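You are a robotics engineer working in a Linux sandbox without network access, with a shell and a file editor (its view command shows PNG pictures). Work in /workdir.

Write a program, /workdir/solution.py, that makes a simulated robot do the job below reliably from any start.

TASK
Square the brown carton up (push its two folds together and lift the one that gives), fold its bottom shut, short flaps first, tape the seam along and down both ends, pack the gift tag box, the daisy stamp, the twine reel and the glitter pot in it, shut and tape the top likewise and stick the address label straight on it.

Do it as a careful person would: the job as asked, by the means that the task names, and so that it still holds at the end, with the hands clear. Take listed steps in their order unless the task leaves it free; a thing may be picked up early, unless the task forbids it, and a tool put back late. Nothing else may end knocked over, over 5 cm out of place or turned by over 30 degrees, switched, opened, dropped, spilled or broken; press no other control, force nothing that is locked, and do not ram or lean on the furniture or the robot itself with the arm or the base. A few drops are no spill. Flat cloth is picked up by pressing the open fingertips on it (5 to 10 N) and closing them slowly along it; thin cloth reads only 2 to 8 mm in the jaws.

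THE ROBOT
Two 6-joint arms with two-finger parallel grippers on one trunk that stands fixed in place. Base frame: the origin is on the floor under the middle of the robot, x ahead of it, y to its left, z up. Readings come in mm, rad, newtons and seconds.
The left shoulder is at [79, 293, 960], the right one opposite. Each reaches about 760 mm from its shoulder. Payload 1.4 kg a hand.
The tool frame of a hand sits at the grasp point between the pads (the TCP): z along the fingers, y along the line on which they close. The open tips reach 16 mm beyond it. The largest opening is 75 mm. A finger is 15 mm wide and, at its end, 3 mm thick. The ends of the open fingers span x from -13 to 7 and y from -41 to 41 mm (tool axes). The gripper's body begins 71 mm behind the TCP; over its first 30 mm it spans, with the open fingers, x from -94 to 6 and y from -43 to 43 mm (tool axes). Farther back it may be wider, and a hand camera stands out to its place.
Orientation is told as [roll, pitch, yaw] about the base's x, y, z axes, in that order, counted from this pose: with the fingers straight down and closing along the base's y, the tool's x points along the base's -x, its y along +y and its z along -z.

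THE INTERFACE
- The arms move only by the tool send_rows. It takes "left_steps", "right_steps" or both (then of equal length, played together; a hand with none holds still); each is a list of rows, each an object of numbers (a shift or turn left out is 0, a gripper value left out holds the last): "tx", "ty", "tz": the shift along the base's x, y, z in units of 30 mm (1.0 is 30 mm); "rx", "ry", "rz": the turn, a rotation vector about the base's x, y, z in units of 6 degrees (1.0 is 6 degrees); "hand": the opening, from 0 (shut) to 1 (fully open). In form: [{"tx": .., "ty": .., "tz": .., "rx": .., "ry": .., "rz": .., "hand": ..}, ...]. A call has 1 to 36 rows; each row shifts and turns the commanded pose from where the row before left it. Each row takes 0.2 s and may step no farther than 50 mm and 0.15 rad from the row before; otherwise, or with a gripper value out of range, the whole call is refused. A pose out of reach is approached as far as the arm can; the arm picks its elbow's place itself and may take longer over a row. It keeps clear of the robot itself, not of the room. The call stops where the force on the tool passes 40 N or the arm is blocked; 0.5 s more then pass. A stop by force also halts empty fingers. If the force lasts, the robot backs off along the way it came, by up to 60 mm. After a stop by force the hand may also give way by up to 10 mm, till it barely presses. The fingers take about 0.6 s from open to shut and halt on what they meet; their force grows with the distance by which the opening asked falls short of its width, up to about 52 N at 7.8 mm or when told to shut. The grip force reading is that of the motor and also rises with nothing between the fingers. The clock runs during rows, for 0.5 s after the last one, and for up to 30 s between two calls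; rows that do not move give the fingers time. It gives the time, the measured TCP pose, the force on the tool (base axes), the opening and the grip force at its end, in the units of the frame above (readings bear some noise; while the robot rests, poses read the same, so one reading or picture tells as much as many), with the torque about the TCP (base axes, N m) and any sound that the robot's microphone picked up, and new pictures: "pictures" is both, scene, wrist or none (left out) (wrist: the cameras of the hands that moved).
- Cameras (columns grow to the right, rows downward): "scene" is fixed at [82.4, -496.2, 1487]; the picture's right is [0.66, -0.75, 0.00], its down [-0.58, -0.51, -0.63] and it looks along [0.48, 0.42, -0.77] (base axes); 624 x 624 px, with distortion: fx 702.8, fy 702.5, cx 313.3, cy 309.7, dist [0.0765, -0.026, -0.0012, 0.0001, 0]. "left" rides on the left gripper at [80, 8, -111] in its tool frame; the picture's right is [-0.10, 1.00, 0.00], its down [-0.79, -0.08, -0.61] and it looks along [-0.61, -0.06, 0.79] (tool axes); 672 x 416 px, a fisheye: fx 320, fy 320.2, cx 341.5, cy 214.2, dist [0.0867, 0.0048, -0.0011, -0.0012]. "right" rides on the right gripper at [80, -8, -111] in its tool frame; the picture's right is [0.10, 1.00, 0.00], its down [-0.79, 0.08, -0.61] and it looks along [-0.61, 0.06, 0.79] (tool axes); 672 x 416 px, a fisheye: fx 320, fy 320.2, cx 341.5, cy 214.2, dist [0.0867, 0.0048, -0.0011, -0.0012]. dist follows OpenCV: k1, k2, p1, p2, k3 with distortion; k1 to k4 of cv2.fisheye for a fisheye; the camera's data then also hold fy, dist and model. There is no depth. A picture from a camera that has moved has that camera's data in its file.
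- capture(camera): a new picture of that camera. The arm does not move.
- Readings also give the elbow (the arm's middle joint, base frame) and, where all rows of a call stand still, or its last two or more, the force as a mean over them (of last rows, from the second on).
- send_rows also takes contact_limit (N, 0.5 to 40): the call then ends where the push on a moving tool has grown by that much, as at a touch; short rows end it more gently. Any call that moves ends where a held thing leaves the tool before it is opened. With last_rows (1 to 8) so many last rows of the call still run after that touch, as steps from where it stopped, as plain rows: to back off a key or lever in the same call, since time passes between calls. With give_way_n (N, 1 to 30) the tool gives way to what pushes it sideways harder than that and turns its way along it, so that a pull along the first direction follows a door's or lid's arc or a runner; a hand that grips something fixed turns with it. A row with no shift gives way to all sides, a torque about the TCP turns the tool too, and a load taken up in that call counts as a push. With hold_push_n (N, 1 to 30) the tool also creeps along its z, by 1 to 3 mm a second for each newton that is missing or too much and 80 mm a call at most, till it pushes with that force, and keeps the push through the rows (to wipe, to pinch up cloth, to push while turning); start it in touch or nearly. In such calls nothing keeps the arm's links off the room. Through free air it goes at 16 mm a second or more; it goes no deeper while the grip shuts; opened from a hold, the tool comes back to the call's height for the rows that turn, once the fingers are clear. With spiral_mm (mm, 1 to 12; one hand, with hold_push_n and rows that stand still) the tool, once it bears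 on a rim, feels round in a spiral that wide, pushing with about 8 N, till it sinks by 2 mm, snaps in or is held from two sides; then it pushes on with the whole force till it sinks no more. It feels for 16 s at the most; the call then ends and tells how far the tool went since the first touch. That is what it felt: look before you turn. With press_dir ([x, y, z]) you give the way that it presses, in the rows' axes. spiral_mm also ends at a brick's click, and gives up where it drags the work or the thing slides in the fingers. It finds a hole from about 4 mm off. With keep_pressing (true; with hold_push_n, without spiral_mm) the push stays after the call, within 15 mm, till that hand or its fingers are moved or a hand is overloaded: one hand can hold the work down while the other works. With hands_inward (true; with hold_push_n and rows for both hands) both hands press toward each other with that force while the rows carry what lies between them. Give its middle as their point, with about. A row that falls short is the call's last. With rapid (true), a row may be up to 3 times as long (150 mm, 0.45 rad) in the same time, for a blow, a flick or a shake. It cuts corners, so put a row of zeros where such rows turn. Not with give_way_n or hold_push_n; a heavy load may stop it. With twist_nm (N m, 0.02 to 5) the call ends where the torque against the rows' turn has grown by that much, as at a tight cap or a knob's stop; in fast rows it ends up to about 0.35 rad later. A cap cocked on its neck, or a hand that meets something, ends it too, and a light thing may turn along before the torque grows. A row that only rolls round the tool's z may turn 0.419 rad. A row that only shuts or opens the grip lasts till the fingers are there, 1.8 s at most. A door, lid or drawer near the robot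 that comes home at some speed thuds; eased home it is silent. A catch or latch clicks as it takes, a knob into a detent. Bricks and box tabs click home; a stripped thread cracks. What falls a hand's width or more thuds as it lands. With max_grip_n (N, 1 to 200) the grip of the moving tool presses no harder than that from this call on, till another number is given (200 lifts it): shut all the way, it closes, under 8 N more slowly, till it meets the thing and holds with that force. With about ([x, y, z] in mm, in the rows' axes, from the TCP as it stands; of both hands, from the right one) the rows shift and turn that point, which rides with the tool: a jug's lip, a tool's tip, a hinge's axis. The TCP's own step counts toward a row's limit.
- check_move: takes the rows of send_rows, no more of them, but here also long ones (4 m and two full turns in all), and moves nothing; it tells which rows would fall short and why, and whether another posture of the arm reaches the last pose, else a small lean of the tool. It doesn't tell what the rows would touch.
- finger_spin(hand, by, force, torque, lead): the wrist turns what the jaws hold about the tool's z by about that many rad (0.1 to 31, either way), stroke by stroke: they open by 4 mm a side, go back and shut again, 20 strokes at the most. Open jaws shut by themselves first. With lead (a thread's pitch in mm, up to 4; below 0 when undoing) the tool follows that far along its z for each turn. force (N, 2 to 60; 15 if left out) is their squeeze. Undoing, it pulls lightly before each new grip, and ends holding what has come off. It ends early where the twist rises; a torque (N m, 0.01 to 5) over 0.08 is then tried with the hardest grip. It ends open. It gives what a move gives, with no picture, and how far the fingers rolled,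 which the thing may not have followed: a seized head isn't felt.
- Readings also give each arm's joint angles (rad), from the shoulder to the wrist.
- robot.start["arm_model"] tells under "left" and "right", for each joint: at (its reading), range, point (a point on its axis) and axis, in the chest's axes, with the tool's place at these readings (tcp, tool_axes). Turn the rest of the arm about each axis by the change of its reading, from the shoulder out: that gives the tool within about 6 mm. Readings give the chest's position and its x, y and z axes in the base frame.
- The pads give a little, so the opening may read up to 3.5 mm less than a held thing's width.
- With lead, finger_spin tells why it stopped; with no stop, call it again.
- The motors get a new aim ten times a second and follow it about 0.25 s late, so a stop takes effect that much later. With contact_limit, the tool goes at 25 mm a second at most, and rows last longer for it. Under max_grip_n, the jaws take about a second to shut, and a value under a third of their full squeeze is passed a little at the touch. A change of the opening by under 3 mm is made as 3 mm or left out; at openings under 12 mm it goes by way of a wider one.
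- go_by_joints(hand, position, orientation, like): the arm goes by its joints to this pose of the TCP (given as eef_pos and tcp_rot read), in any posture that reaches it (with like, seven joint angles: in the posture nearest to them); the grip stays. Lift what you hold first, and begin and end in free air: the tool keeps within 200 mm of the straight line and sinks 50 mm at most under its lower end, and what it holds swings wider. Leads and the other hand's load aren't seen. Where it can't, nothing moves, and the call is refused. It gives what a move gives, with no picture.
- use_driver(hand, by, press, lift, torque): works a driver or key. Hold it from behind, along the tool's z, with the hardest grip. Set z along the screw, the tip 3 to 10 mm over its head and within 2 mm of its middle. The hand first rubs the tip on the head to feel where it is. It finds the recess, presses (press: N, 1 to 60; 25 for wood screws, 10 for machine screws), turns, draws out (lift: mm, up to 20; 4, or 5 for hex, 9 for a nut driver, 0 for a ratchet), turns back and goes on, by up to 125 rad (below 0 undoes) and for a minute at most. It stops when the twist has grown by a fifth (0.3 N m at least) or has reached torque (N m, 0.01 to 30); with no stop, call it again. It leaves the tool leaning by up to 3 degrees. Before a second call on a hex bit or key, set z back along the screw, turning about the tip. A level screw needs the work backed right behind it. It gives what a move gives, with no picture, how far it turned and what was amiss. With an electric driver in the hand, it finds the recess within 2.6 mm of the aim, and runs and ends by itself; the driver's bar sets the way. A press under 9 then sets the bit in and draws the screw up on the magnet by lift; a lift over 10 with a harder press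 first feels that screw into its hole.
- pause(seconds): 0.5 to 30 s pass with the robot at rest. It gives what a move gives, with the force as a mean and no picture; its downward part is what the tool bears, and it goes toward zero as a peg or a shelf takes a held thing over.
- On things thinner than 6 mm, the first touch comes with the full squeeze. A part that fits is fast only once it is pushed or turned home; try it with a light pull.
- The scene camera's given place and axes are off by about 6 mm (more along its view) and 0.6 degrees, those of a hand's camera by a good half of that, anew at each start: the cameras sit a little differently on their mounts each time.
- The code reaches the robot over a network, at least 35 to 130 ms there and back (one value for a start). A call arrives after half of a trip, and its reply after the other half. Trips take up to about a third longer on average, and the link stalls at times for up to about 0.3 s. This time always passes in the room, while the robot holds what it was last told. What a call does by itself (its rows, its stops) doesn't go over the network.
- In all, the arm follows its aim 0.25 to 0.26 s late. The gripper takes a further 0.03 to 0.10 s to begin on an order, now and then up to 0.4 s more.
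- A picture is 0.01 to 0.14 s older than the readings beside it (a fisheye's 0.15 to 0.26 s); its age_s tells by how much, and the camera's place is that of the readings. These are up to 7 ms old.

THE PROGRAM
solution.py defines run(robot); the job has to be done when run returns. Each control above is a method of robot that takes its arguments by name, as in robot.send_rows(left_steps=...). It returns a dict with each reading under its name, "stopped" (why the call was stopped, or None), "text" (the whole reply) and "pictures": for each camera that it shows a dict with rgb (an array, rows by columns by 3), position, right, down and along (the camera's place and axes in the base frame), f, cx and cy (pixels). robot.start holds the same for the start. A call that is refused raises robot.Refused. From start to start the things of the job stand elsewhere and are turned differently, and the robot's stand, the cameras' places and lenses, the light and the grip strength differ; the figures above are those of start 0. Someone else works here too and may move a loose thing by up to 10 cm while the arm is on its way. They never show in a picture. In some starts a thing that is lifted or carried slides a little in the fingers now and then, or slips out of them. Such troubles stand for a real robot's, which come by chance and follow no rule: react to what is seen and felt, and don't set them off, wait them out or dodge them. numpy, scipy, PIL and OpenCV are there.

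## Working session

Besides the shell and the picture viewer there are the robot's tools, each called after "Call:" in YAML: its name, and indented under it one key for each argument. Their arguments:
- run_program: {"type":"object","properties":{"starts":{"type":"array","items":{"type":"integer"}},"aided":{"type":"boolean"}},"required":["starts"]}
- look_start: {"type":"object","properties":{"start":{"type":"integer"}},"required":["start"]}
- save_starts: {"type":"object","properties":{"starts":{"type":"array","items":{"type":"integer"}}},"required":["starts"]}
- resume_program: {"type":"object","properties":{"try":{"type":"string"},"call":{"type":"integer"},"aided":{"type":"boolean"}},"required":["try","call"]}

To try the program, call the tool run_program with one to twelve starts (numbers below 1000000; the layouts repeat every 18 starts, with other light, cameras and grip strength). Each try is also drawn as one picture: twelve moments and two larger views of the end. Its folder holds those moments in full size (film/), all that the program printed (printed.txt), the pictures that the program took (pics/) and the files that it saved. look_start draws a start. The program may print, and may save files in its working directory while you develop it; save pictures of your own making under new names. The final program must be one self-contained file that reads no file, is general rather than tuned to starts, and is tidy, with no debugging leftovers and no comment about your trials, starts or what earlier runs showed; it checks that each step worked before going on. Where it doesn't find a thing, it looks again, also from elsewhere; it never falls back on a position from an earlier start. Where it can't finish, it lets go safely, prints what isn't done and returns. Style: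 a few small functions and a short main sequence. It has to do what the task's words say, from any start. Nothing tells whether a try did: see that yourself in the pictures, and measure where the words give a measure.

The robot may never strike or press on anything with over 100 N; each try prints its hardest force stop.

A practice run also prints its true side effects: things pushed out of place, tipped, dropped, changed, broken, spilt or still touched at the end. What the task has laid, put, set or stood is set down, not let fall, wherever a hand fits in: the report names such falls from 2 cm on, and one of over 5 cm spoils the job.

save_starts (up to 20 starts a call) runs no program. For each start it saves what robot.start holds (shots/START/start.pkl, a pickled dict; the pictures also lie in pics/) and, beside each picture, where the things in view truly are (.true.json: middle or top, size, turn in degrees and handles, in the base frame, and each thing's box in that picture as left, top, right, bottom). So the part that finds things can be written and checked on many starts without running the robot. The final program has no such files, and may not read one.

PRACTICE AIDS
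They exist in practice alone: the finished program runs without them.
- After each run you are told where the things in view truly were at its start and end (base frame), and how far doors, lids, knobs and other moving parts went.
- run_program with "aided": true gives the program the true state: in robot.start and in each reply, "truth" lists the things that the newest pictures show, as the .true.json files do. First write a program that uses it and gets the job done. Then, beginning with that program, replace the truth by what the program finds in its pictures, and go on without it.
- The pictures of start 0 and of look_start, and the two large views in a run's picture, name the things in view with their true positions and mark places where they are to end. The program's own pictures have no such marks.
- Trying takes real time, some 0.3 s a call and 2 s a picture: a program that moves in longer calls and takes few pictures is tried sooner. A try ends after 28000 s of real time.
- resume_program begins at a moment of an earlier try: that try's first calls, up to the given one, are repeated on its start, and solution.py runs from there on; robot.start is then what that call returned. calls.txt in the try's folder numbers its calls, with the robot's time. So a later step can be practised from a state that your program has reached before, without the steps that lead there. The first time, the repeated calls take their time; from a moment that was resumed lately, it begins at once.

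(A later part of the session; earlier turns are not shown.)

```bash
cd /workdir && cat src/f_c_fold.py
```

```text
# ---------------------------------------------------------------- working the carton

def drag_flat(rig, goal):
    """Presses a hand on each half of the flat carton and draws it to a place."""
    fronts, plans, others = slide(underside(rig.carton), goal, (0, 0, 0.25, 0.5, 0.75, 1)), {}, []
    for arm in rig.arms:
        points = vec(*[[(x, -75 - arm.sign * y, z) for z in (50, 7, 7, 7, 7, 7)] for x, y in ((0, 105), (-40, 105), (-40, 65))])
        paths = (fronts @ touch(points[:, None], Z, STEEP[:, None])[0]).reshape(-1, 6, 4, 4)
        plans[arm] = rig.choose(arm, paths, others, 0, 2 * weakness(arm, paths[:, 1], 10) + np.repeat((0, 1, 3), len(STEEP)))
        others = [(T, half + 15) for T, half in arm_blocks(arm, plans[arm], 0)]
    rig.grip({arm: 0 for arm in rig.arms})
    approach(rig, plans)
    rig.move({arm: plan[1] for arm, plan in plans.items()}, speed=10)
    pulls = {arm: 2 * unit((plan[-1] - plan[1])[:3, 3] + 0.1 * Z) for arm, plan in plans.items()}
    rig.work({arm: [(T, share * pulls[arm] - 7 * Z) for T, share in zip(plan[1:], (0, 1, 1, 1, 1))] for arm, plan in plans.items()}, most=4)
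    rig.go({arm: [(arm.now(), -7 * Z), arm.now(), pose(45 * Z) @ arm.now()] for arm in rig.arms}, speed=15)
    rig.carton.T = lying(goal, rig.carton.shear).T
    rig.rest(*rig.arms)


def plan_opening(rig, angles):
    """The ways of a hand at each fold as the carton opens by these angles, and the places of the wall that stays on the mat."""
    (left, right), front = rig.arms, underside(rig.carton)
    widest = np.maximum.accumulate(angles)
    late, ups = np.interp(widest, (55, 97), (0, 1)), np.interp(widest[3:], (35, 62), (0, 26))
    fronts = front @ pose(-60 * late[:, None] * Y)
    folds = (fronts @ pose((0, -105, BOARD), turn(X, -angles)) @ pose(-153.5 * Y))[:, :3, 3]
    # Where the fold juts out over the table's edge, the fingers push it with their roots: so the wrist gives less.
    deep = 50 * (apply(inv(rig.mat), folds[0])[0] < TABLE_EDGE - 20)
    right.point = TIP - deep * Z
    tips = folds - np.r_[16, 14, np.full(11, 8), 20, 35][:, None] * front[:3, 1] + np.r_[45, np.interp(angles[1:], (2, 60), (-6, -10))][:, None] * Z
    leans, yaws, more, overs = vec(*itertools.product(range(-20, 61, 5), range(-30, 31, 10), (0, 15), (10, 18))).T[..., None]
    paths = tip_at(tips, front[:3, :3] @ turn(Y, -leans - more * late) @ turn(X, -overs) @ facing(-Z, Y) @ turn(Z, yaws)) @ pose(deep * (1 - late)[:, None] * Z)
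    costs = (np.abs(leans) + np.abs(yaws) + more + 2 * overs)[:, 0] / 5 + 2 * weakness(right, paths[:, 4], 25, front[:3, 1])
    plans = {right: rig.choose(right, paths, [], 0, costs)}
    stops = vec([0, 122, 55], [0, 117, 4], [0, 110, 0], *[[0, 106 - up / slope, up] for up, slope in zip(ups, np.tan(np.radians(widest[3:])))])
    leans, unders, yaws = vec(*itertools.product(range(5, 51, 5), range(15, 41, 5), range(-40, 41, 10))).T[..., None]
    axes = turn(X, -18 * late) @ turn(Y, -leans) @ turn(X, -unders) @ facing(-Z, -X) @ turn(Z, yaws)
    paths = tip_at((fronts @ pose(stops))[:, :3, 3], front[:3, :3] @ axes)
    # The fingertip's low corner should lead, and meet the fold at the height of its crease.
    leads, heights = 15 * axes[:, 0, 1, 0] * np.sign(axes[:, 0, 2, 0]), 6 * np.abs(axes[:, 0, 2, 1])
    costs = np.abs(leans - 15)[:, 0] / 5 + 4 * np.abs(heights - 3.2) + 2 * np.abs(leads - 3.5) + 2 * weakness(left, paths[:, 4], 22, front[:3, 1])
    merit, mark, path = best(left, paths, rig.fixtures(*lying(fronts, angles - 90).blocks()), 0, costs)
    plans[left] = rig.adopt(left, merit, min(mark, np.interp(merit - mark, (70, 90), (-1.4, 0.2)) if mark > 0 else mark - 1.4), path)
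    return plans, fronts


def open_up(rig):
    """Pushes the two folds of the flat carton together and raises the one that gives."""
    flat = rig.carton.shear < -80
    angles = np.maximum(vec(2, 2, 2, 3, 5, 12, 24, 35, 48, 62, 78, 97, 70, 45, 25), 0 if flat else rig.carton.shear + 90)
    (left, right), (plans, fronts) = rig.arms, plan_opening(rig, angles)
    inward = fronts[0, :3, 1]
    most = min(arm.strength(arm.joints(plans[arm][4])[0], inward) + 4 * (arm is left) for arm in rig.arms)
    note("strength", *[arm.strength(arm.joints(plans[arm][4])[0], inward).round() for arm in rig.arms], *[(fronts[0, :3, :3].T @ plans[arm][4][:3, :3])[1, k] for arm, k in ((left, 0), (right, 2))])
    rig.adopt(right, 0, (most - 21) / 4, None)
    pushes = np.minimum(vec(0, 0, 4, 14, 25, 25, 21, 12, 6, 3, 2, 2, 0, 0, 0), most if flat else 8)[:, None]
    presses = np.r_[0, 0, np.full(6, 7), np.zeros(7)][:, None]
    forces = {right: pushes * (fronts[0, :3, :3] @ turn(X, -angles / 3) @ Y), left: -(0.9 * pushes + 1) * inward - presses * Z}

    def advance(steps, speed):
        rig.go({arm: list(zip(plans[arm][steps], forces[arm][steps])) for arm in rig.arms}, speed)
        brief(rig, "open", left.force, right.force, "%.1f" % np.linalg.norm(apply(left.now(), TIP) - apply(right.now(), right.point)))
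        return np.linalg.norm(apply(left.now(), TIP) - apply(right.now(), right.point))

    rig.grip({left: 0, right: 0})
    approach(rig, plans, None)
    rig.move({arm: plans[arm][1] for arm in rig.arms}, speed=15, within=1.5)
    rig.go({left: [(plans[left][2], -7 * Z)]}, speed=5)
    note("left tip", left.lag()[0])
    plans[left][2:, 2, 3] -= np.clip(left.lag()[0][2], -4, 4)
    advance([2, 3], 4)
    for _ in range(4):
        opened = advance([4] * 15, 4) - advance([5] * 8 + [6], 4) > 4 or not flat
        if opened:
            break
    for steps, speed in (([7, 8], 4), ([9, 10, 11], 6), ([12, 13, 14], 15)) if opened else (([4, 3, 2, 1], 6),):
        advance(steps, speed)
    rig.move({arm: pose(40 * Z - 25 * arm.sign * inward) @ arm.goal for arm in rig.arms})
    right.unload()
    rig.expect(opened, "the carton's folds did not give")
    rig.carton = lying(fronts[-1], OPENED)


def stand_up(rig, goal):
    """Takes the lying carton by its upper flap, draws its far lower edge to the goal while raising it, and rolls it upright over that edge."""
    carton = rig.carton
    edge = pose((inv(carton.T) @ carton.flap("long", -1, end=-1) @ pose(FLAP * Z * (carton.folds["long", -1, -1] < 45)))[:3, 3])
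    tilts, lifts = vec(0, 0, 0, 12, 25, 38, 50, 61, 72, 72, 81, 90, 90, 90), vec(0, 0, 0, 0, 0, 3, 7, 10, 12, 6, 3, 0, 0, 0)
    start = carton.T @ edge @ pose(R=turn(Y, 90))
    end = goal @ pose(R=turn(Z, 180 * (goal[:3, 1] @ start[:3, 1] < 0))) @ edge
    stages = carton.moved(pose(lifts[:, None] * Z) @ slide(start, end, np.minimum(tilts / 72, 1)) @ pose(R=turn(Y, tilts - 90)) @ inv(edge))
    paths, costs = [], []
    for first, last, along, yaw, roll in itertools.product((-15, -25, -35, -45), (-4, 4, 12), (-60, -40, -20, 0), range(-50, 51, 10), (0, 180)):
        flaps = stages.flap("long", 1, np.interp(tilts, (0, 72, 90), (first, -6, last)))
        flaps[:3] = pose(vec([-45, 0, 8], [-10, 0, -0.5 * abs(first)], [0, 0, 0]) @ start[:3, :3].T) @ flaps[:3]
        flaps[-1] = flaps[-1] @ pose((0, 0, 55))
        heights = 35 + max(-first - 25, 0) * (tilts > 0)
        paths.append(flaps @ pose(along * X + heights[:, None] * Z, turn(Y, yaw) @ turn(X, 180) @ turn(Z, roll)))
        costs.append(abs(first) / 5 + (last + abs(along) / 2 + abs(yaw) / 2) / 12)
    blocks, openings = rig.fixtures(*stages.blocks(but=[("long", 1, 1)])), np.r_[0.8, 0.8, np.zeros(10), 0.6, 0.6]
    arm, plan = rig.either({arm: best(arm, np.array(paths), blocks, openings, np.array(costs)) for arm in rig.arms})
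    rig.rest(rig.other(arm))
    pinch(rig, {arm: plan}, 0.8, 3)
    rig.or_else, carton.T = [carton.moved()], goal
    rig.go({arm: plan[3:9]}, speed=12)
    brief(rig, "raised", arm.lag()[0])
    rig.go({arm: [(T, -press * Z) for T, press in zip(plan[9:-1], (0, 1, 3, 4))]}, speed=10)
    brief(rig, "stood", arm.lag()[0])
    release(rig, {arm: plan[-1]}, 0.6)


def pinches(rig, arm, stages, kind, side, things=()):
    """A plan to take an upright flap from above, to keep hold of it through the carton's stages, and to let go."""
    paths, costs = [], []
    middle = 0 if kind == "short" else side * arm.sign * 55
    bends = (0, -7, -14) if np.any(np.greater(stages.shear, 20)) else (0,)
    for bend, height, along, yaw, roll in itertools.product(bends, (52, 62), (-30, -15, 0, 15, 30), range(-60, 61, 10), (0, 180)):
        grips = stages.flap(kind, side, bend * np.clip(stages.shear / 40, 0, 1)) @ pose((middle + along, 0, height), turn(Y, yaw) @ turn(X, 180) @ turn(Z, roll))
        grips[[0, -1]] = lifted(grips[[0, -1]])
        paths.append(grips)
        costs.append((abs(along) + abs(yaw) / 2 - 2 * bend + height) / 12)
    openings = np.r_[0.5, 0.5, np.zeros(len(grips) - 4), 0.5, 0.5]
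    return best(arm, np.array(paths), rig.fixtures(*stages.blocks(but=[(kind, side, 1)]), *things), openings, np.array(costs))


def pinch(rig, plans, opening=0.5, steps=2):
    """Takes hold of flaps as the first poses of each hand's plan tell."""
    rig.grip({arm: opening for arm in plans})
    approach(rig, plans)
    rig.go({arm: plan[1:steps] for arm, plan in plans.items()}, speed=10)
    rig.grip({arm: 0 for arm in plans}, rows=5)
    note("pinched", [arm.width for arm in plans])
    rig.expect(all(1 < arm.width < 8 for arm in plans), "the fingers missed the flap")
    for arm in plans:
        arm.taken_at = arm.goal


def release(rig, goals, opening=0.5):
    """Ends all pushing, opens the hands and takes them to these poses."""
    rig.go({arm: [arm.goal] for arm in goals})
    for arm in goals:
        arm.unload()
    rig.grip({arm: opening for arm in goals})
    rig.move(goals, speed=15, within=6)


def square(rig, spot, past=57):
    """Takes both short flaps, bends the carton so far past square that it stays square, and sets it on the spot."""
    carton, over = rig.carton, -past * np.sign(rig.carton.shear)
    shears = np.r_[[carton.shear] * 2, np.linspace(carton.shear, over, 7), over / 2, 0, 0, 0]
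    places = slide(carton.T @ pose(R=turn(Z, carton.shear / 2)), spot, np.r_[0, 0, 0, 0.4, 0.8, np.ones(8)]) @ pose(R=turn(Z, -shears / 2))
    places[:, 2, 3] += np.r_[0, 0, np.full(9, 10), -3, -3]
    plans, others = {}, []
    for arm in rig.arms:
        plans[arm] = rig.adopt(arm, *pinches(rig, arm, carton.moved(places, shears), "short", -arm.sign, others))
        others = [(T, half + 15) for T, half in arm_blocks(arm, plans[arm], 0.5)]
    pinch(rig, plans)
    rig.go({arm: plan[2:9] for arm, plan in plans.items()}, speed=12)
    rig.go({arm: plan[9:-1] for arm, plan in plans.items()}, speed=12)
    carton.T, carton.shear = spot, 0.0
    release(rig, {arm: plan[-1] for arm, plan in plans.items()})


def hold(rig, arms, flaps, spot):
    """The one of these hands that does it best pinches one of these flaps. Returns it, and its way to draw the carton to the spot."""
    stages = rig.carton.moved(slide(rig.carton.T, spot, (0, 0, 0.25, 0.5, 0.75, 1, 1)))
    arm, plan = rig.either({arm: max([pinches(rig, arm, stages, *flap) for flap in flaps], key=lambda plan: plan[0]) for arm in arms})
    rig.rest(rig.other(arm))
    pinch(rig, {arm: plan})
    return arm, plan


def shift(rig, spot):
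    """Draws the carton to a spot by its upright flaps, in two goes if it has to turn far. While no flap is folded, it takes both hands to keep it square."""
    for goal in slide(rig.carton.T, spot, [1] if within(rig.carton.T, spot, 999, 60) else [0.3, 1]):
        if within(rig.carton.T, goal, 12, 4):
            continue
        if rig.carton.is_tube():
            square(rig, goal, 0)
        else:
            arm, plan = hold(rig, rig.arms, [flap for flap in PANELS if rig.carton.folds[(*flap, 1)] < 20], goal)
            rig.go({arm: plan[2:-1]}, speed=12)
            rig.work({arm: [(plan[-2], np.zeros(3))]}, most=2)
            rig.carton.T = goal
            release(rig, {arm: plan[-1]})
        locate(rig)


def sweep(rig, arm, kind, side, angles, things, radius=58):
    """The best way for shut fingers to come to a flap, to sweep it through these angles and to draw back."""
    frames, options = rig.carton.flap(kind, side, angles), []
    stages = rig.carton.moved()
    stages.folds[kind, side, 1] = angles + 2
    for along in (0, -20, 20) if kind == "short" else (0,):
        points = (frames @ pose(vec([along, 20, radius + 15], *[[along, 2, radius]] * (len(angles) - 2), [along, 22, radius])))[:, :3, 3]
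        poses, slopes = touch(points, frames[:, :3, 1], DOWNWARD[:, None])
        rises = -DOWNWARD[..., 2] @ frames[:, :3, 2].T
        poses[..., :3, 3] += (np.maximum(-slopes, 0) * (FLAP - radius) / np.maximum(rises, 0.3))[..., None] * frames[:, :3, 1]
        costs = abs(along) / 100 + 12 * np.maximum(np.interp(angles, (40, 80), (0.25, 0.1)) - slopes, 0)
        options.append(smoothest(arm, poses, rig.fixtures(*stages.blocks(), *things), 0, costs))
        if options[-1][1] > 2:
            break
    return rig.adopt(arm, *max(options, key=lambda option: option[0]))


def bend(rig, kind, side):
    """Pinches a flap, bends it part of the way down and lets its crease set."""
    carton, first = rig.carton, rig.carton.folds[kind, side, 1]
    angles, folded = vec(first, first, 20, 40, 56, 32, 32), carton.moved()
    folded.folds[kind, side, 1] = angles
    places = list(itertools.product(range(-60, 61, 30) if kind == "long" else range(-40, 41, 20), range(-50, 51, 10), [61]))
    places += [(end * along, end * yaw, height) for end, along, yaw, height in itertools.product((1, -1), (92, 100), range(0, 101, 5), (50, 61, 68)) if kind == "long"]
    grips = np.array([pose((along, 0, height), turn(Y, yaw) @ turn(X, 180) @ turn(Z, roll)) for along, yaw, height in places for roll in (0, 180)])
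    paths = carton.flap(kind, side, angles) @ grips[:, None] @ pose(-np.r_[38, np.zeros(5), 38][:, None] * Z)
    blocks = rig.fixtures(*folded.blocks(but=[(kind, side, 1)]))
    costs = np.abs(grips[:, 0, 3]) / 10 * (kind == "short") + np.abs(grips[:, 2, 3] - 61) / 4 + (np.abs(grips[:, 0, 3]) > 95)
    plans = {arm: best(arm, paths, blocks, np.r_[0.45, 0.45, 0, 0, 0, 0.35, 0.35], costs) for arm in rig.arms}
    if rig.packed and carton.folds[kind, -side, 1] < 20 and all(mark < 1 for _, mark, _ in plans.values()):
        return fold_down(rig, kind, side)
    arm, plan = rig.either(plans)
    rig.rest(rig.other(arm))
    pinch(rig, {arm: plan}, 0.45)
    arm.point = apply(inv(plan[1]) @ carton.flap(kind, side), (0, 0, 0))
    rig.worked_on({(kind, side): 32})
    rig.go({arm: [(T, -6 * Z) for T in plan[1:5]]}, speed=12)
    rig.wait(6)
    snap(rig, "bent")
    rig.go({arm: [(plan[5], -4 * Z)]}, speed=12)
    release(rig, {arm: plan[-1]}, 0.35)


def fold_down(rig, kind, side):
    """Sweeps a flap down and lets its crease set, while the other hand holds the carton."""
    carton, arm, other = rig.carton, rig.arms[side < 0], rig.arms[side > 0]
    _, holding = hold(rig, [other], [(kind, -side)] if carton.folds[kind, -side, 1] < 20 else [("long", 1), ("long", -1)], carton.T)
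    first, (most, *back), firmness = carton.folds[kind, side, 1], *(((150, 112, 90), 1) if kind == "short" else ((75, 56, 42), 1.4))
    angles = np.r_[first, np.linspace(first, most, int(most / 15 - first // 15)), back]
    plan = sweep(rig, arm, kind, side, angles, arm_blocks(other))
    rig.grip({arm: 0})
    rig.travel(arm, plan[0], within=2)
    pushes = -carton.flap(kind, side, angles)[:, :3, 1] * firmness * np.interp(angles - first, (0, 15 + first, 90), (0, 3.5, 4.5))[:, None]
    backing = 2 * carton.wall(kind, side)[:3, 1] * (first < 20) - pushes * (1, 1, 0) - 13 * Z
    rig.worked_on({(kind, side): back[-1] - 2})
    rig.work({arm: list(zip(plan, pushes))[1:-2], other: [(other.goal, push) for push in backing[1:-2]]}, within=7, helper=other)
    rig.wait(5)
    snap(rig, "folded")
    rig.go({arm: plan[-2:], other: [other.goal] * 2}, speed=12)
    rig.rest(arm)
    release(rig, {other: holding[-1]})


def press_long(rig):
    """Presses both long flaps down together, a hand on each, so that the carton stays where it is, and lets their creases set."""
    carton, paths = rig.carton, {}
    rig.grip({arm: 0 for arm in rig.arms})
    for arm in rig.arms:
        first = carton.folds["long", -arm.sign, 1]
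        angles = np.r_[first - 4, np.linspace(first - 2, 90, 5), 70, 52]
        plan = sweep(rig, arm, "long", -arm.sign, angles, [block(carton.T, (0, -400, TOP + 15), (400 * arm.sign, 400, 600))])
        approach(rig, {arm: plan})
        paths[arm] = list(zip(plan, -carton.flap("long", -arm.sign, angles)[:, :3, 1] * (0.6, 0.6, 1) * vec(0, 0, 3, 6, 8, 10, 0, 0)[:, None]))
    rig.worked_on({("long", 1): 52, ("long", -1): 52})
    rig.work({arm: path[1:-2] for arm, path in paths.items()}, most=3)
    rig.wait(6)
    snap(rig, "pressed")
    rig.go({arm: path[-2:] for arm, path in paths.items()}, speed=12)
    rig.rest(*rig.arms)


def press_top(rig, arm, places, press, things):
    """Presses shut fingertips on the taped top, at one of the places (x, y, cost) where they are clear of these things."""
    points = places[:, None, None] * (1, 1, 0) + (TOP + vec(35, 0))[:, None] * Z
    paths = touch(apply(rig.carton.T, points), Z, STEEP[:, None])[0].reshape(-1, 2, 4, 4)
    plan = rig.choose(arm, paths, things + rig.carton.blocks(), 0, np.repeat(places[:, 2], len(STEEP)) + weakness(arm, paths[:, -1], press))
    rig.grip({arm: 0})
    rig.travel(arm, plan[0], within=2)
    rig.go({arm: [plan[1], (plan[1], -press * Z)]}, speed=10)


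def lift_off(rig, arm):
    rig.go({arm: [arm.goal, pose(45 * Z) @ arm.goal]}, speed=15)
    rig.rest(arm)


def on_bottom(spot):
    return flat_pose(*spot[:2, 3], heading(spot), TABLE + TOP)


def tip_over(rig, spot):
    """Takes the carton between two fingertips and tips it on to its right side. The right hand lets it down and slips out."""
    (left, right), carton = rig.arms, rig.carton
    tilts = vec(0, 0, 0, 0, 10, 20, 30, 40, 50, 60, 70, 76, 82, 87, 90, 90)
    levels = slide(carton.T, spot, np.minimum(tilts / 60, 1))
    frames = levels @ pose(R=turn(Y, -tilts))
    frames[:, 2, 3] = TABLE + (HALF[2] + FLAP) * np.cos(np.radians(tilts)) + HALF[0] * np.sin(np.radians(tilts))
    stages, normals = carton.moved(frames), frames[:, :3, 0]
    outs, squeezes = HALF[0] + np.r_[30, 6, np.zeros(13), 30], np.r_[0, 0, 0, np.full(8, 3.5), 4, 4, 4, 4, 0]
    points = frames[:, :3, 3] + 18 * frames[:, :3, 2]
    tips = points - (outs + 3)[:, None] * normals
    tips[-5:] = (frames[-5:] @ pose((-HALF[0], 0, TOP)))[:, :3, 3] + vec(32, 30, 12, -15, -40)[:, None] * spot[:3, 0]
    tips[-5:, 2] = TABLE + vec(24, 7, 6, 6, 15)
    paths, costs = [], []
    for first, least, yaw, side in itertools.product((10, 20, 30), (8, 13, 18), range(-50, 51, 10), (1, -1)):
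        dips = np.interp(tilts, (20, 60, 70, 76, 82), (first, least, least, 22, 32))
        paths.append(tip_at(tips, levels[:, :3, :3] @ turn(Z, yaw) @ turn(Y, dips) @ facing(X, side * Y)))
        costs.append(abs(yaw) / 15 + first / 20 + least / 2)
    plans = {right: rig.choose(right, np.array(paths), carton.moved(np.concatenate([frames[:9], pose(999 * Z) @ frames[9:]])).blocks(), 0, np.array(costs))}
    poses, slopes = touch(points + outs[:, None] * normals, normals, DOWNWARD[:, None])
    plans[left] = rig.adopt(left, *smoothest(left, poses, rig.fixtures(*stages.blocks()), 0, 10 * np.maximum(0.2 - slopes, 0), 3))
    rig.grip({left: 0, right: 0})
    approach(rig, plans)
    rig.move({arm: plan[1] for arm, plan in plans.items()}, speed=12, within=2)
    forces = {left: -squeezes[:, None] * normals, right: (squeezes * np.interp(tilts, (70, 82), (1, 0)))[:, None] * normals}
    for _ in range(2):
        rig.go({arm: [(plan[3], forces[arm][3])] for arm, plan in plans.items()}, speed=10)
        play = (left.lag()[0] - right.lag()[0]) @ normals[0]
        note("play", play)
        plans[left][2:-1, :3, 3] -= np.clip(play, 0, 8) * normals[2:-1]
    paths = {arm: list(zip(plan, forces[arm])) for arm, plan in plans.items()}
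    rig.carton = Carton(frames[-1] @ pose(R=turn(X, 180)), carton.shear, {(kind, side, -end): angle for (kind, side, end), angle in carton.folds.items()})
    rig.or_else = [carton, rig.carton.moved(on_bottom(spot))]
    rig.work({arm: path[3:11] for arm, path in paths.items()}, within=9, most=4, across=True)
    for k in range(11, len(tilts)):
        rig.go({arm: [path[k]] for arm, path in paths.items()}, speed=10)
        brief(rig, tilts[k], *[arm.lag()[0] for arm in rig.arms])
    rig.rest(right, left)
```

```bash
cd /workdir && cat src/g_gun.py src/y_job.py
```

```text
# ---------------------------------------------------------------- the tape gun

ROLLER, ROLL = vec(142, -48, 0), vec(37, 12, 0)
GUN = vec(*[[x, -16, 0, 19] for x in range(-140, -20, 25)], *[[37 + 28 * np.cos(a), 12 + 28 * np.sin(a), 0, 32] for a in np.arange(7) * 0.9],
          [100, 0, 0, 27], [120, -30, 14, 14], [120, -30, -14, 14], [142, -48, 14, 13], [142, -48, -14, 13])


def gun_grip(at, lean, slant=0):
    """The hand's pose on the handle, in the gun's frame: leaning toward the roll, with the camera behind."""
    return pose((at, -16, -6 + lean / 5.5), turn(Z, slant) @ facing(turn(Y, -lean) @ -Z, -X))


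WORK_GRIP = gun_grip(-42, 0) @ pose(R=turn(Z, 180))


def gun_on_seam(y, z, degrees):
    """The gun's pose in the carton's frame, with its roller at y, z and its nose pointing at an angle from the seam."""
    nose = turn(X, degrees) @ Y
    R = np.column_stack([nose, np.cross(nose, X), -X])
    return pose(vec(0, y, z) - R @ ROLLER, R)


def hold_gun(arm, grip):
    """Tells the arm that it holds the gun by this grip."""
    arm.load, arm.grip, arm.taken_at = "gun", grip, arm.goal
    arm.held = np.column_stack([apply(inv(grip), GUN[:, :3]), GUN[:, 3]])
    arm.weight, arm.weight_at, arm.point = 4.0, apply(inv(grip), (25, 0, 0)), apply(inv(grip), ROLLER)


def gun_room(rig, guns):
    """How far the gun in these poses stays from other things, and its weight from the table's edge."""
    bodies = (guns[..., None, :, :] @ pose(GUN[:, :3]))[..., :3, 3]
    gaps = distances(bodies, rig.fixtures(*rig.carton.blocks(), but=("table", "gun"))) - GUN[:, 3]
    return np.minimum(gaps.min(-1), (inv(rig.mat) @ guns[..., None, :, :] @ pose(vec(0, 50)[:, None] * X))[..., 0, 3].min(-1) - TABLE_EDGE - 18)


def down_to_work_grip(rig, places):
    grips = above(rig.right, places @ WORK_GRIP, 0, 12)
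    return np.stack([above(rig.right, grips, 60), grips], -3)


def gun_berths(rig):
    """Places for the lying gun from which the hand can take it for work, and what each costs."""
    grid = itertools.product(range(-245, 101, 15), range(-420, -59, 20), range(-132, 133, 12))
    places = rig.mat @ flat_pose(*vec(*grid).T, 29) @ pose(-WORK_GRIP[:3, 3] * (1, 1, 0))
    places = places[rig.right.margin(places @ WORK_GRIP) > -0.5]
    places = places[gun_room(rig, places) > 12]
    ways = down_to_work_grip(rig, places)
    marks = rate(rig.right, ways, rig.fixtures(*rig.carton.blocks(), but=["gun"]), 0.8)
    inward = (inv(rig.mat) @ places[:, None] @ pose(GUN[:, :3]))[..., 1, 3].max(1) + MAT[1] + 30
    costs = np.array([gap(rig.places["gun"], place) @ (0.04, 0.04) for place in places]) + np.maximum(inward, 0) / 10 - np.minimum(marks, 4)
    costs += 60 * np.linalg.norm(ways[:, 1, :2, 2], axis=1)
    order = np.argsort(costs + 999 * (marks < 1.5))[:min(80, (marks >= 1.5).sum())]
    if not len(order):
        raise Trouble("there is no place from which the tape gun can be taken")
    return places[order], costs[order] - costs[order[0]]


def take_gun(rig, way_to):
    """Takes the gun by its handle, on a way that depends on its place. Returns that way.
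    A handle that is met aslant is held lightly at first, so that the gun can swing into line."""
    arm = rig.right
    way = reach_for(rig, arm, "gun", way_to, 0.8)
    grip = inv(rig.places["gun"]) @ way[1]
    askew = np.cross(grip[:3, 1], Y * np.sign(grip[1, 1]))
    slant = np.degrees(np.arcsin(abs(askew[2])))
    rig.move({arm: way[1]}, speed=15, within=1.5)
    rig.grip({arm: 0}, rows=7, max_grip_n=6 if slant > 5 else 200)
    note("gun width", arm.width, slant)
    rig.expect(19 < arm.width < 26 + slant, "the fingers missed the tape gun's handle")
    rig.homes.setdefault("gun", rig.places.pop("gun"))
    hold_gun(arm, pose(grip[:3, 3], Rotation.from_rotvec(np.arcsin(askew)).as_matrix() @ grip[:3, :3]))
    return way


def swing_gun(rig, places, costs):
    """Takes the lying gun with the camera behind it, and slides it to the best of these places, or else to one on the way there."""
    arm, shares = rig.right, vec(0, 0, 0, 0.33, 0.67, 1, 1, 1)
    options = vec(*itertools.product((-70, -95, -120), (0, 15, 30, 45), [0]), *itertools.product((-138, -149), (45, 55), (0, -18, -36)))
    grips = np.array([gun_grip(at, lean, slant * (shares == 0)) @ pose(-(10 + lean) * vec(1, 0, 0, 0, 0, 0, 0, 0.7)[:, None] * Z) for at, lean, slant in options])
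    places = np.concatenate([places, rig.mat @ flat_pose(-190, vec(-250, -310, -250, -310), vec(-30, -30, -10, -10), 29)])
    costs = np.r_[costs, np.full(4, 40)]

    def way_to(start):
        guns = np.array([slide(start, place, shares) for place in places])
        paths = pose(vec(45, 0, 8, 8, 8, 8, 0, 40)[:, None] * Z) @ guns[:, None] @ grips
        tight = 5 * np.maximum(8 - gun_room(rig, guns[:, 3:6]).min(1), 0)
        return rig.choose(arm, paths.reshape(-1, 8, 4, 4), rig.carton.blocks(), 0.8, ((costs + tight)[:, None] - options @ (0.1, 0, 0.2)).ravel(), ["gun"])

    way = take_gun(rig, way_to)
    rig.go({arm: way[2:4]}, speed=10)
    rig.go({arm: way[4:-1]}, speed=10, max_grip_n=200)
    rig.move({arm: way[-2]}, speed=6, within=8)
    set_free(rig, arm, 0.8, way[-1])
    rig.rest(arm)
    seek(rig, "gun")


def plan_work_grip(rig, place):
    return best(rig.right, down_to_work_grip(rig, place[None]), rig.fixtures(*rig.carton.blocks(), but=["gun"]), 0.8)


def lift_gun(rig):
    take_gun(rig, lambda place: rig.adopt(rig.right, *plan_work_grip(rig, place)))
    rig.move({rig.right: above(rig.right, rig.right.goal, 30)}, speed=10)


def back_wall(rig):
    """Sets the left hand's open fingertips against the left end."""
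    arm, carton = rig.left, rig.carton
    leans, yaws, sides = vec(*itertools.product(range(10, 96, 5), (0, -8, 8), (1, -1))).T
    axes = carton.T[:3, :3] @ turn(X, -leans) @ turn(Y, yaws) @ turn(Z, 90 - 90 * sides) @ facing(-Z, Y)
    paths = touch(apply(carton.T, [(0, HALF[1] + out, TOP - 22) for out in (25, 1)]), carton.T[:3, 1], axes[:, None])[0]
    plan = rig.choose(arm, paths, carton.blocks() + arm_blocks(rig.right), 1, np.abs(leans - 80) / 4 + np.abs(yaws) / 2)
    rig.grip({arm: 1})
    approach(rig, {arm: plan}, 3)
    rig.move({arm: plan[1]}, speed=10, within=2)


def hold_seam(rig):
    """Closes both long flaps with the left hand's fingers, drawing them together toward the seam."""
    arm, carton = rig.left, rig.carton
    lean, y = vec(*itertools.product(range(10, 61, 5), (50, 75))).T
    axes = carton.T[:3, :3] @ turn(X, -lean) @ facing(-Z, Y)
    paths = touch(apply(carton.T, y[:, None, None] * Y + (TOP + vec(72, 35, 15, 0))[:, None] * Z), Z, axes[:, None])[0]
    shut = carton.moved()
    shut.folds.update({(kind, side, 1): 90 for kind, side in PANELS})
    plan = rig.choose(arm, paths, shut.blocks() + arm_blocks(rig.right), 1, weakness(arm, paths[:, -1], 14) + y / 25)
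    rig.travel(arm, plan[0], within=2)
    for T, press, opening in zip([*plan[1:], plan[-1]], (2, 5, 7, 11), (1, 0.7, 0.4, 0.3)):
        arm.opening = opening
        rig.work({arm: [(T, -press * Z)]}, most=3)
    carton.folds, rig.unsure = shut.folds, [("long", 1), ("long", -1)]


def steady(rig, stops, press):
    """Presses the left hand's fingertips on the taped top, clear of the gun's further way."""
    guns = rig.carton.T @ np.array([gun_on_seam(*stop[:3]) for stop in stops[::2]])
    things = [part for T in guns for part in blocks_of("gun", T) + arm_blocks(rig.right, T @ rig.right.grip, 0.3)]
    press_top(rig, rig.left, vec(*[(x, y, x / 9) for x in (0, 20, 40, 60) for y in (-60, -30, 0, 30, 60)]), press, things)


def roll(rig, stops, backing=0.0, press=0.0, speed=6, most=3):
    """Takes the roller through stops (y, z, the nose's angle, push along y, push along z). The left hand may back the carton and press on it."""
    (left, right), carton = rig.arms, rig.carton
    pushes = vec(*[(0, *stop[3:]) for stop in stops]) @ carton.T[:3, :3].T
    paths = {right: list(zip(rig.choose(right, carton.T @ np.array([[gun_on_seam(*stop[:3]) for stop in stops]]) @ right.grip, [], 0.3), pushes))}
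    if backing:
        paths[left] = [(left.goal, -backing * push * (1, 1, 0) - press * Z) for push in pushes]
    rig.work(paths, speed, within=4, most=most, helper=left)
    gunlog(rig)


def tape(rig):
    """Runs the gun up the right end, along the seam and down the left end, and cuts the tape there."""
    (left, right), carton = rig.arms, rig.carton
    end, top, low = HALF[1] + 12, TOP + 11, TOP - 48
    rig.travel(right, carton.T @ gun_on_seam(-end - 45, low, 268) @ right.grip, speed=25)
    back_wall(rig)
    rig.move({right: carton.T @ gun_on_seam(-end - 10, low, 268) @ right.grip}, speed=10, within=2)
    roll(rig, [(-end, low, 268, 0, 0), (-end, low, 268, 7, 0), (-end, TOP - 16, 264, 7, 0), (-end, TOP - 14, 264, 0, 0)], 1)
    snap(rig, "wall")
    rig.move({left: pose(25 * carton.T[:3, 1]) @ left.goal}, speed=15)
    glance(rig)
    hold_seam(rig)
    roll(rig, [(-end - 2, TOP + 5, 260, 0, 0), (-end + 8, top + 3, 258, 0, 0), (-99, top + 1, 256, 1, -1), (-91, top, 255, 1, -4), (-89, top, 255, 0.5, -11)], most=5)
    snap(rig, "corner")
    lift_off(rig, left)
    roll(rig, [(y, top, 243 - y / 8, 0.5, -11) for y in (-55, -10, 35, 80)], speed=10)
    snap(rig, "along")
    glance(rig)
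    stops = [(80, top, 233, 0, -11), (96, top, 230, 0.5, -9), (104, top, 229, 0.5, -2), (end + 3, top - 3, 228, 0.5, 0), (end + 4, TOP - 14, 226, 0, -0.5),
             (end, TOP - 16, 225, -6, 0), (end, low, 224, -6, -0.5), (end, low, 240, -5, 0), (end, low, 255, -3, 0), (end + 30, low + 10, 255, 0, 0)]
    steady(rig, stops, 25)
    roll(rig, stops[1:5])
    roll(rig, stops[5:7], 0.5, 25)
    snap(rig, "down")
    rig.sounds = ""
    roll(rig, stops[7:9], 0.5, 25)
    note("sounds", rig.sounds)
    roll(rig, stops[9:], 0.5, 25)
    snap(rig, "cut")
    rig.unsure = []
    lift_off(rig, left)


# ---------------------------------------------------------------- the job

def spots(rig, ideal, heading_at, height, outline=box(-78, 78, -108, 108), footing=vec([-70, 0], [0, -102], [0, 102]), count=14, rightmost=-150):
    """Free places for the carton with its footing on the table, unlike each other, those nearest to an ideal place and heading first."""
    places = apply(rig.mat, [(x, y, 0) for x in range(-190, 101, 10) for y in range(rightmost, 201, 10)])
    turns = vec(0, -12, 12, -24, 24)
    poses = pose(places[:, None], turn(Z, vec(*map(heading_at, places))[:, None] + turns)).reshape(-1, 4, 4)
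    rim = np.concatenate([np.linspace(a, b, 6, endpoint=False) for a, b in zip(outline, np.roll(outline, 1, 0))])
    rim, feet = (points @ np.swapaxes(poses[:, :3, :2], 1, 2) + poses[:, None, :3, 3] + 15 * Z for points in (rim, footing))
    free = (apply(inv(rig.mat), feet)[..., 0].min(1) > TABLE_EDGE + 15) & (distances(rim, rig.fixtures(but=["table"])).min(1) > 25)
    costs = (np.linalg.norm(places[:, :2] - ideal, axis=1)[:, None] / 40 + np.abs(turns) / 12).ravel()
    chosen = []
    for T in poses[free][np.argsort(costs[free])]:
        if len(chosen) < count and not any(within(T, other, 35, 10) for other in chosen):
            chosen.append(T)
    return [pose(height * Z) @ T for T in chosen]


def near_arm(rig):
    return min(rig.arms, key=lambda arm: np.linalg.norm(arm.base - apply(rig.mat, -150 * X)))


def squaring_spots(rig):
    return spots(rig, (400, -80), lambda place: np.mean([arm.bearing(place) for arm in rig.arms]) + 20, HALF[2] + FLAP)


def standing_spots(rig):
    return [T @ pose(R=turn(Z, -rig.carton.shear / 3)) for T in squaring_spots(rig)]


def survey(rig):
    """Finds the things of the job, with the arms out of the way."""
    mat = rig.mat
    rig.places = {"table": mat, "room": mat, "trunk": np.eye(4), "leaflet": mat @ pose(160 * X, turn(Y, 42)),
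                  "gun": mat @ pose((0, -320, 29)), "feeder": mat @ pose((70, 310, 75)), "tray": mat @ pose((-105, 320, 0))}
    rig.rest(*rig.arms)
    rig.places["leaflet"] = find_leaflet(rig.look(), mat)
    for name in ("gun", "feeder", "tray", *GOODS):
        rig.places.setdefault(name, rig.places["tray"] @ pose(4 * Z, turn(Z, 90)))
        seek(rig, name)
    rig.places["label"] = rig.places["feeder"]
    rig.carton = lying(mat @ pose((-55, 60, 0)), FLAT)


def seek(rig, name):
    """Finds a thing with the scene camera, or else with a hand's camera from above."""
    if not find(rig, name):
        poses = pose(rig.places[name][:3, 3], DOWNWARD) @ pose((30, 0, -160))
        arm, plan = rig.either({arm: best(arm, poses[:, None], rig.around(arm), 1, 20 * DOWNWARD[:, 2, 2]) for arm in rig.arms})
        rig.travel(arm, plan[0])
        rig.expect(find(rig, name, arm), f"the {name} was not found")
        rig.rest(arm)


def lay_out(rig):
    """Draws the flat carton to a place where the hands can open it, unless it lies in one."""
    def trial(rig, front):
        rig.carton = lying(front, FLAT)
        open_up(rig)
        stand_up(rig, standing_spots(rig)[0])

    others = [T @ pose(75 * Y) for T in spots(rig, (410, -210), lambda _: heading(rig.mat) / 3, 0, box(-127, 127, -180, 180), vec([-30, -35], [-60, 180]))]
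    for _ in range(3):
        front = underside(rig.carton)
        goal = rehearsed(rig, [front] + others, trial, 0.1)
        if within(front, goal, 12, 4):
            break
        drag_flat(rig, goal)
        locate(rig)
        others = [goal]


def erect(rig):
    locate(rig, shears=UNSQUARED)
    if not rig.carton.stands() and rig.carton.shear < -62:
        if rig.carton.shear < -80:
            lay_out(rig)
        open_up(rig)
        locate(rig, shears=UNSQUARED)
        rig.expect(rig.carton.shear > -62, "the carton did not open")


def stand(rig):
    erect(rig)
    if not rig.carton.stands():
        stand_up(rig, rehearsed(rig, standing_spots(rig), stand_up))
        locate(rig, shears=UNSQUARED[1:])
        rig.expect(rig.carton.stands(), "the carton fell back")


def fold_both_shorts(rig):
    """Folds the short flaps that are still up, the far hand's first."""
    for side in (near_arm(rig).sign, -near_arm(rig).sign):
        if rig.carton.folds["short", side, 1] < 20 and not rig.packed:
            bend(rig, "short", side)
            locate(rig)
        if rig.carton.folds["short", side, 1] < 76:
            fold_down(rig, "short", side)
            locate(rig)
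            rig.expect(rig.carton.folds["short", side, 1] >= 76, "a short flap sprang back")


def square_up(rig):
    locate(rig, shears=[rig.carton.shear + more for more in (0, -12, 12)])
    if abs(rig.carton.shear) > 5:
        square(rig, rehearsed(rig, squaring_spots(rig), square))
        locate(rig, shears=range(-24, 17, 8))
        rig.expect(abs(rig.carton.shear) < 5, "the carton did not stay square")


def fold_shorts(rig):
    def trial(rig, spot):
        shift(rig, spot)
        fold_both_shorts(rig)

    locate(rig)
    if abs(rig.carton.shear) > 8 and rig.carton.is_tube():
        square_up(rig)
    arm = near_arm(rig)
    options = spots(rig, (400, -80 * arm.sign), lambda place: arm.bearing(place) - 20 * arm.sign, rig.carton.T[2, 3] - TABLE)
    shift(rig, rehearsed(rig, [rig.carton.T] * within(rig.carton.T, options[0], 80, 30) + options, trial, 0.4))
    fold_both_shorts(rig)


def ready_gun(rig):
    """Moves the lying gun till the hand can take it for work."""
    for _ in range(3):
        if plan_work_grip(rig, rig.places["gun"])[1] < 0:
            swing_gun(rig, *gun_berths(rig))


def fold_both_longs(rig):
    for side in (-1, 1):
        if rig.carton.folds["long", side, 1] < 22:
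            bend(rig, "long", side)
            locate(rig)
    press_long(rig)


def run_tape(rig):
    lift_gun(rig)
    tape(rig)
    put_back(rig, rig.right)
    rig.rest(rig.right)


def fold_longs(rig):
    def trial(rig, spot):
        shift(rig, spot)
        ready_gun(rig)
        fold_both_longs(rig)
        run_tape(rig)
        if rig.packed:
            lay_label(rig)

    locate(rig)
    if min(rig.carton.folds["long", side, 1] for side in (1, -1)) < 20:
        shift(rig, rehearsed(rig, spots(rig, (455, -120), lambda place: rig.right.bearing(place) + 27, rig.carton.T[2, 3] - TABLE, count=24, rightmost=-30), trial, 0.8))
    ready_gun(rig)
    fold_both_longs(rig)
    locate(rig)
    rig.expect(min(rig.carton.folds["long", side, 1] for side in (1, -1)) > 40, "a long flap sprang back")


def tape_end(rig):
    ready_gun(rig)
    locate(rig)
    run_tape(rig)
    locate(rig)
    rig.expect(rig.robot is None or tape_shown(rig.look(), rig.carton) > 0.4, "the tape does not cover the seam")


def turn_over(rig):
    def trial(rig, spot):
        tip_over(rig, spot)
        stand_up(rig, on_bottom(spot))

    locate(rig)
    if rig.carton.folds["long", 1, 1] > 45:
        rig.turning_spot = rehearsed(rig, spots(rig, (470, -90), lambda place: rig.right.bearing(place) + 42, 78, box(-60, 135, -108, 108), vec([-55, 0], [0, -102], [0, 102])), trial, 0.5)
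        tip_over(rig, rig.turning_spot)
        locate(rig)
    if not rig.carton.stands():
        stand_up(rig, on_bottom(rig.turning_spot))
        locate(rig)
    rig.expect(rig.carton.stands() and rig.carton.folds["long", 1, 1] < 45, "the carton did not turn over")


def pack_goods(rig):
    def trial(rig, spot):
        shift(rig, spot)
        for name in [name for name in GOODS if name not in rig.packed]:
            pack(rig, near_arm(rig), name)

    arm = near_arm(rig)
    locate(rig)
    if not rig.packed:
        shift(rig, rehearsed(rig, spots(rig, (425, -215 * arm.sign), arm.bearing, TOP), trial, 0.8))
    for name in [name for name in GOODS if name not in rig.packed]:
        locate(rig)
        find(rig, name)
        pack(rig, arm, name)


def return_gun(rig):
    seek(rig, "gun")
    home, offsets = rig.homes["gun"], vec(*itertools.product((0, -15, -28, 15), (0, -15, 15), (0, -10, -18, 10)))
    for _ in range(3):
        if not within(rig.places["gun"], home, 40, 24):
            swing_gun(rig, home @ flat_pose(*offsets.T, 0), np.abs(offsets).sum(1) / 5)
    rig.expect(within(rig.places["gun"], home, 40, 24), "the tape gun is not back in its place")


def stick_label(rig):
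    locate(rig)
    seek(rig, "feeder")
    lay_label(rig)
    locate(rig)
    rig.places["label"] = rig.carton.T @ LABEL_PLACE
    rig.expect(find(rig, "label", reach=60), "the label is not on the carton")
    note("label at", apply(inv(rig.carton.T), rig.places["label"][:3, 3]), heading(inv(rig.carton.T) @ rig.places["label"]))
    smooth_down(rig, rig.places.pop("label"))
    snap(rig, "labelled")


STEPS = [("measure the cameras and arms", calibrate), ("find the things", survey), ("open the carton", erect), ("stand it up", stand),
         ("square it", square_up), ("fold the bottom's short flaps", fold_shorts),
         ("fold the bottom's long flaps", fold_longs), ("tape the bottom", tape_end), ("turn the carton over", turn_over),
         ("pack the goods", pack_goods), ("fold the top's short flaps", fold_shorts), ("fold the top's long flaps", fold_longs),
         ("tape the top", tape_end), ("stick the label on", stick_label), ("put the tape gun back", return_gun)]


def withdraw(rig):
    """Sets down what the hands hold, lets go and takes the arms out of the way."""
    for arm in rig.arms:
        try:
            arm.accept()
            if arm.load and arm.width > 10:
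                put_back(rig, arm)
            elif arm.load:
                rig.places[arm.load] = pose((arm.goal - arm.taken_at)[:3, 3] * (1, 1, 0)) @ arm.taken_at @ inv(arm.grip)
            arm.unload()
            rig.grip({arm: min(arm.width / 75 + 0.3, 1)}, max_grip_n=200)
            if rig.places:
                rig.follow({arm: [lifted(arm.goal)]}, speed=15)
                arm.accept()
                rig.rest(arm)
        except Trouble as trouble:
            print(f"The {arm.side} arm could not withdraw: {trouble}.")


def persist(rig, step, tries=5):
    """Does a step, and begins it anew if something goes wrong. Tells whether it was done."""
    for _ in range(tries):
        try:
            step(rig)
            return True
        except Trouble as trouble:
            print(f"Trouble: {trouble}.")
            troubled(rig, trouble)
            withdraw(rig)
    return False
```

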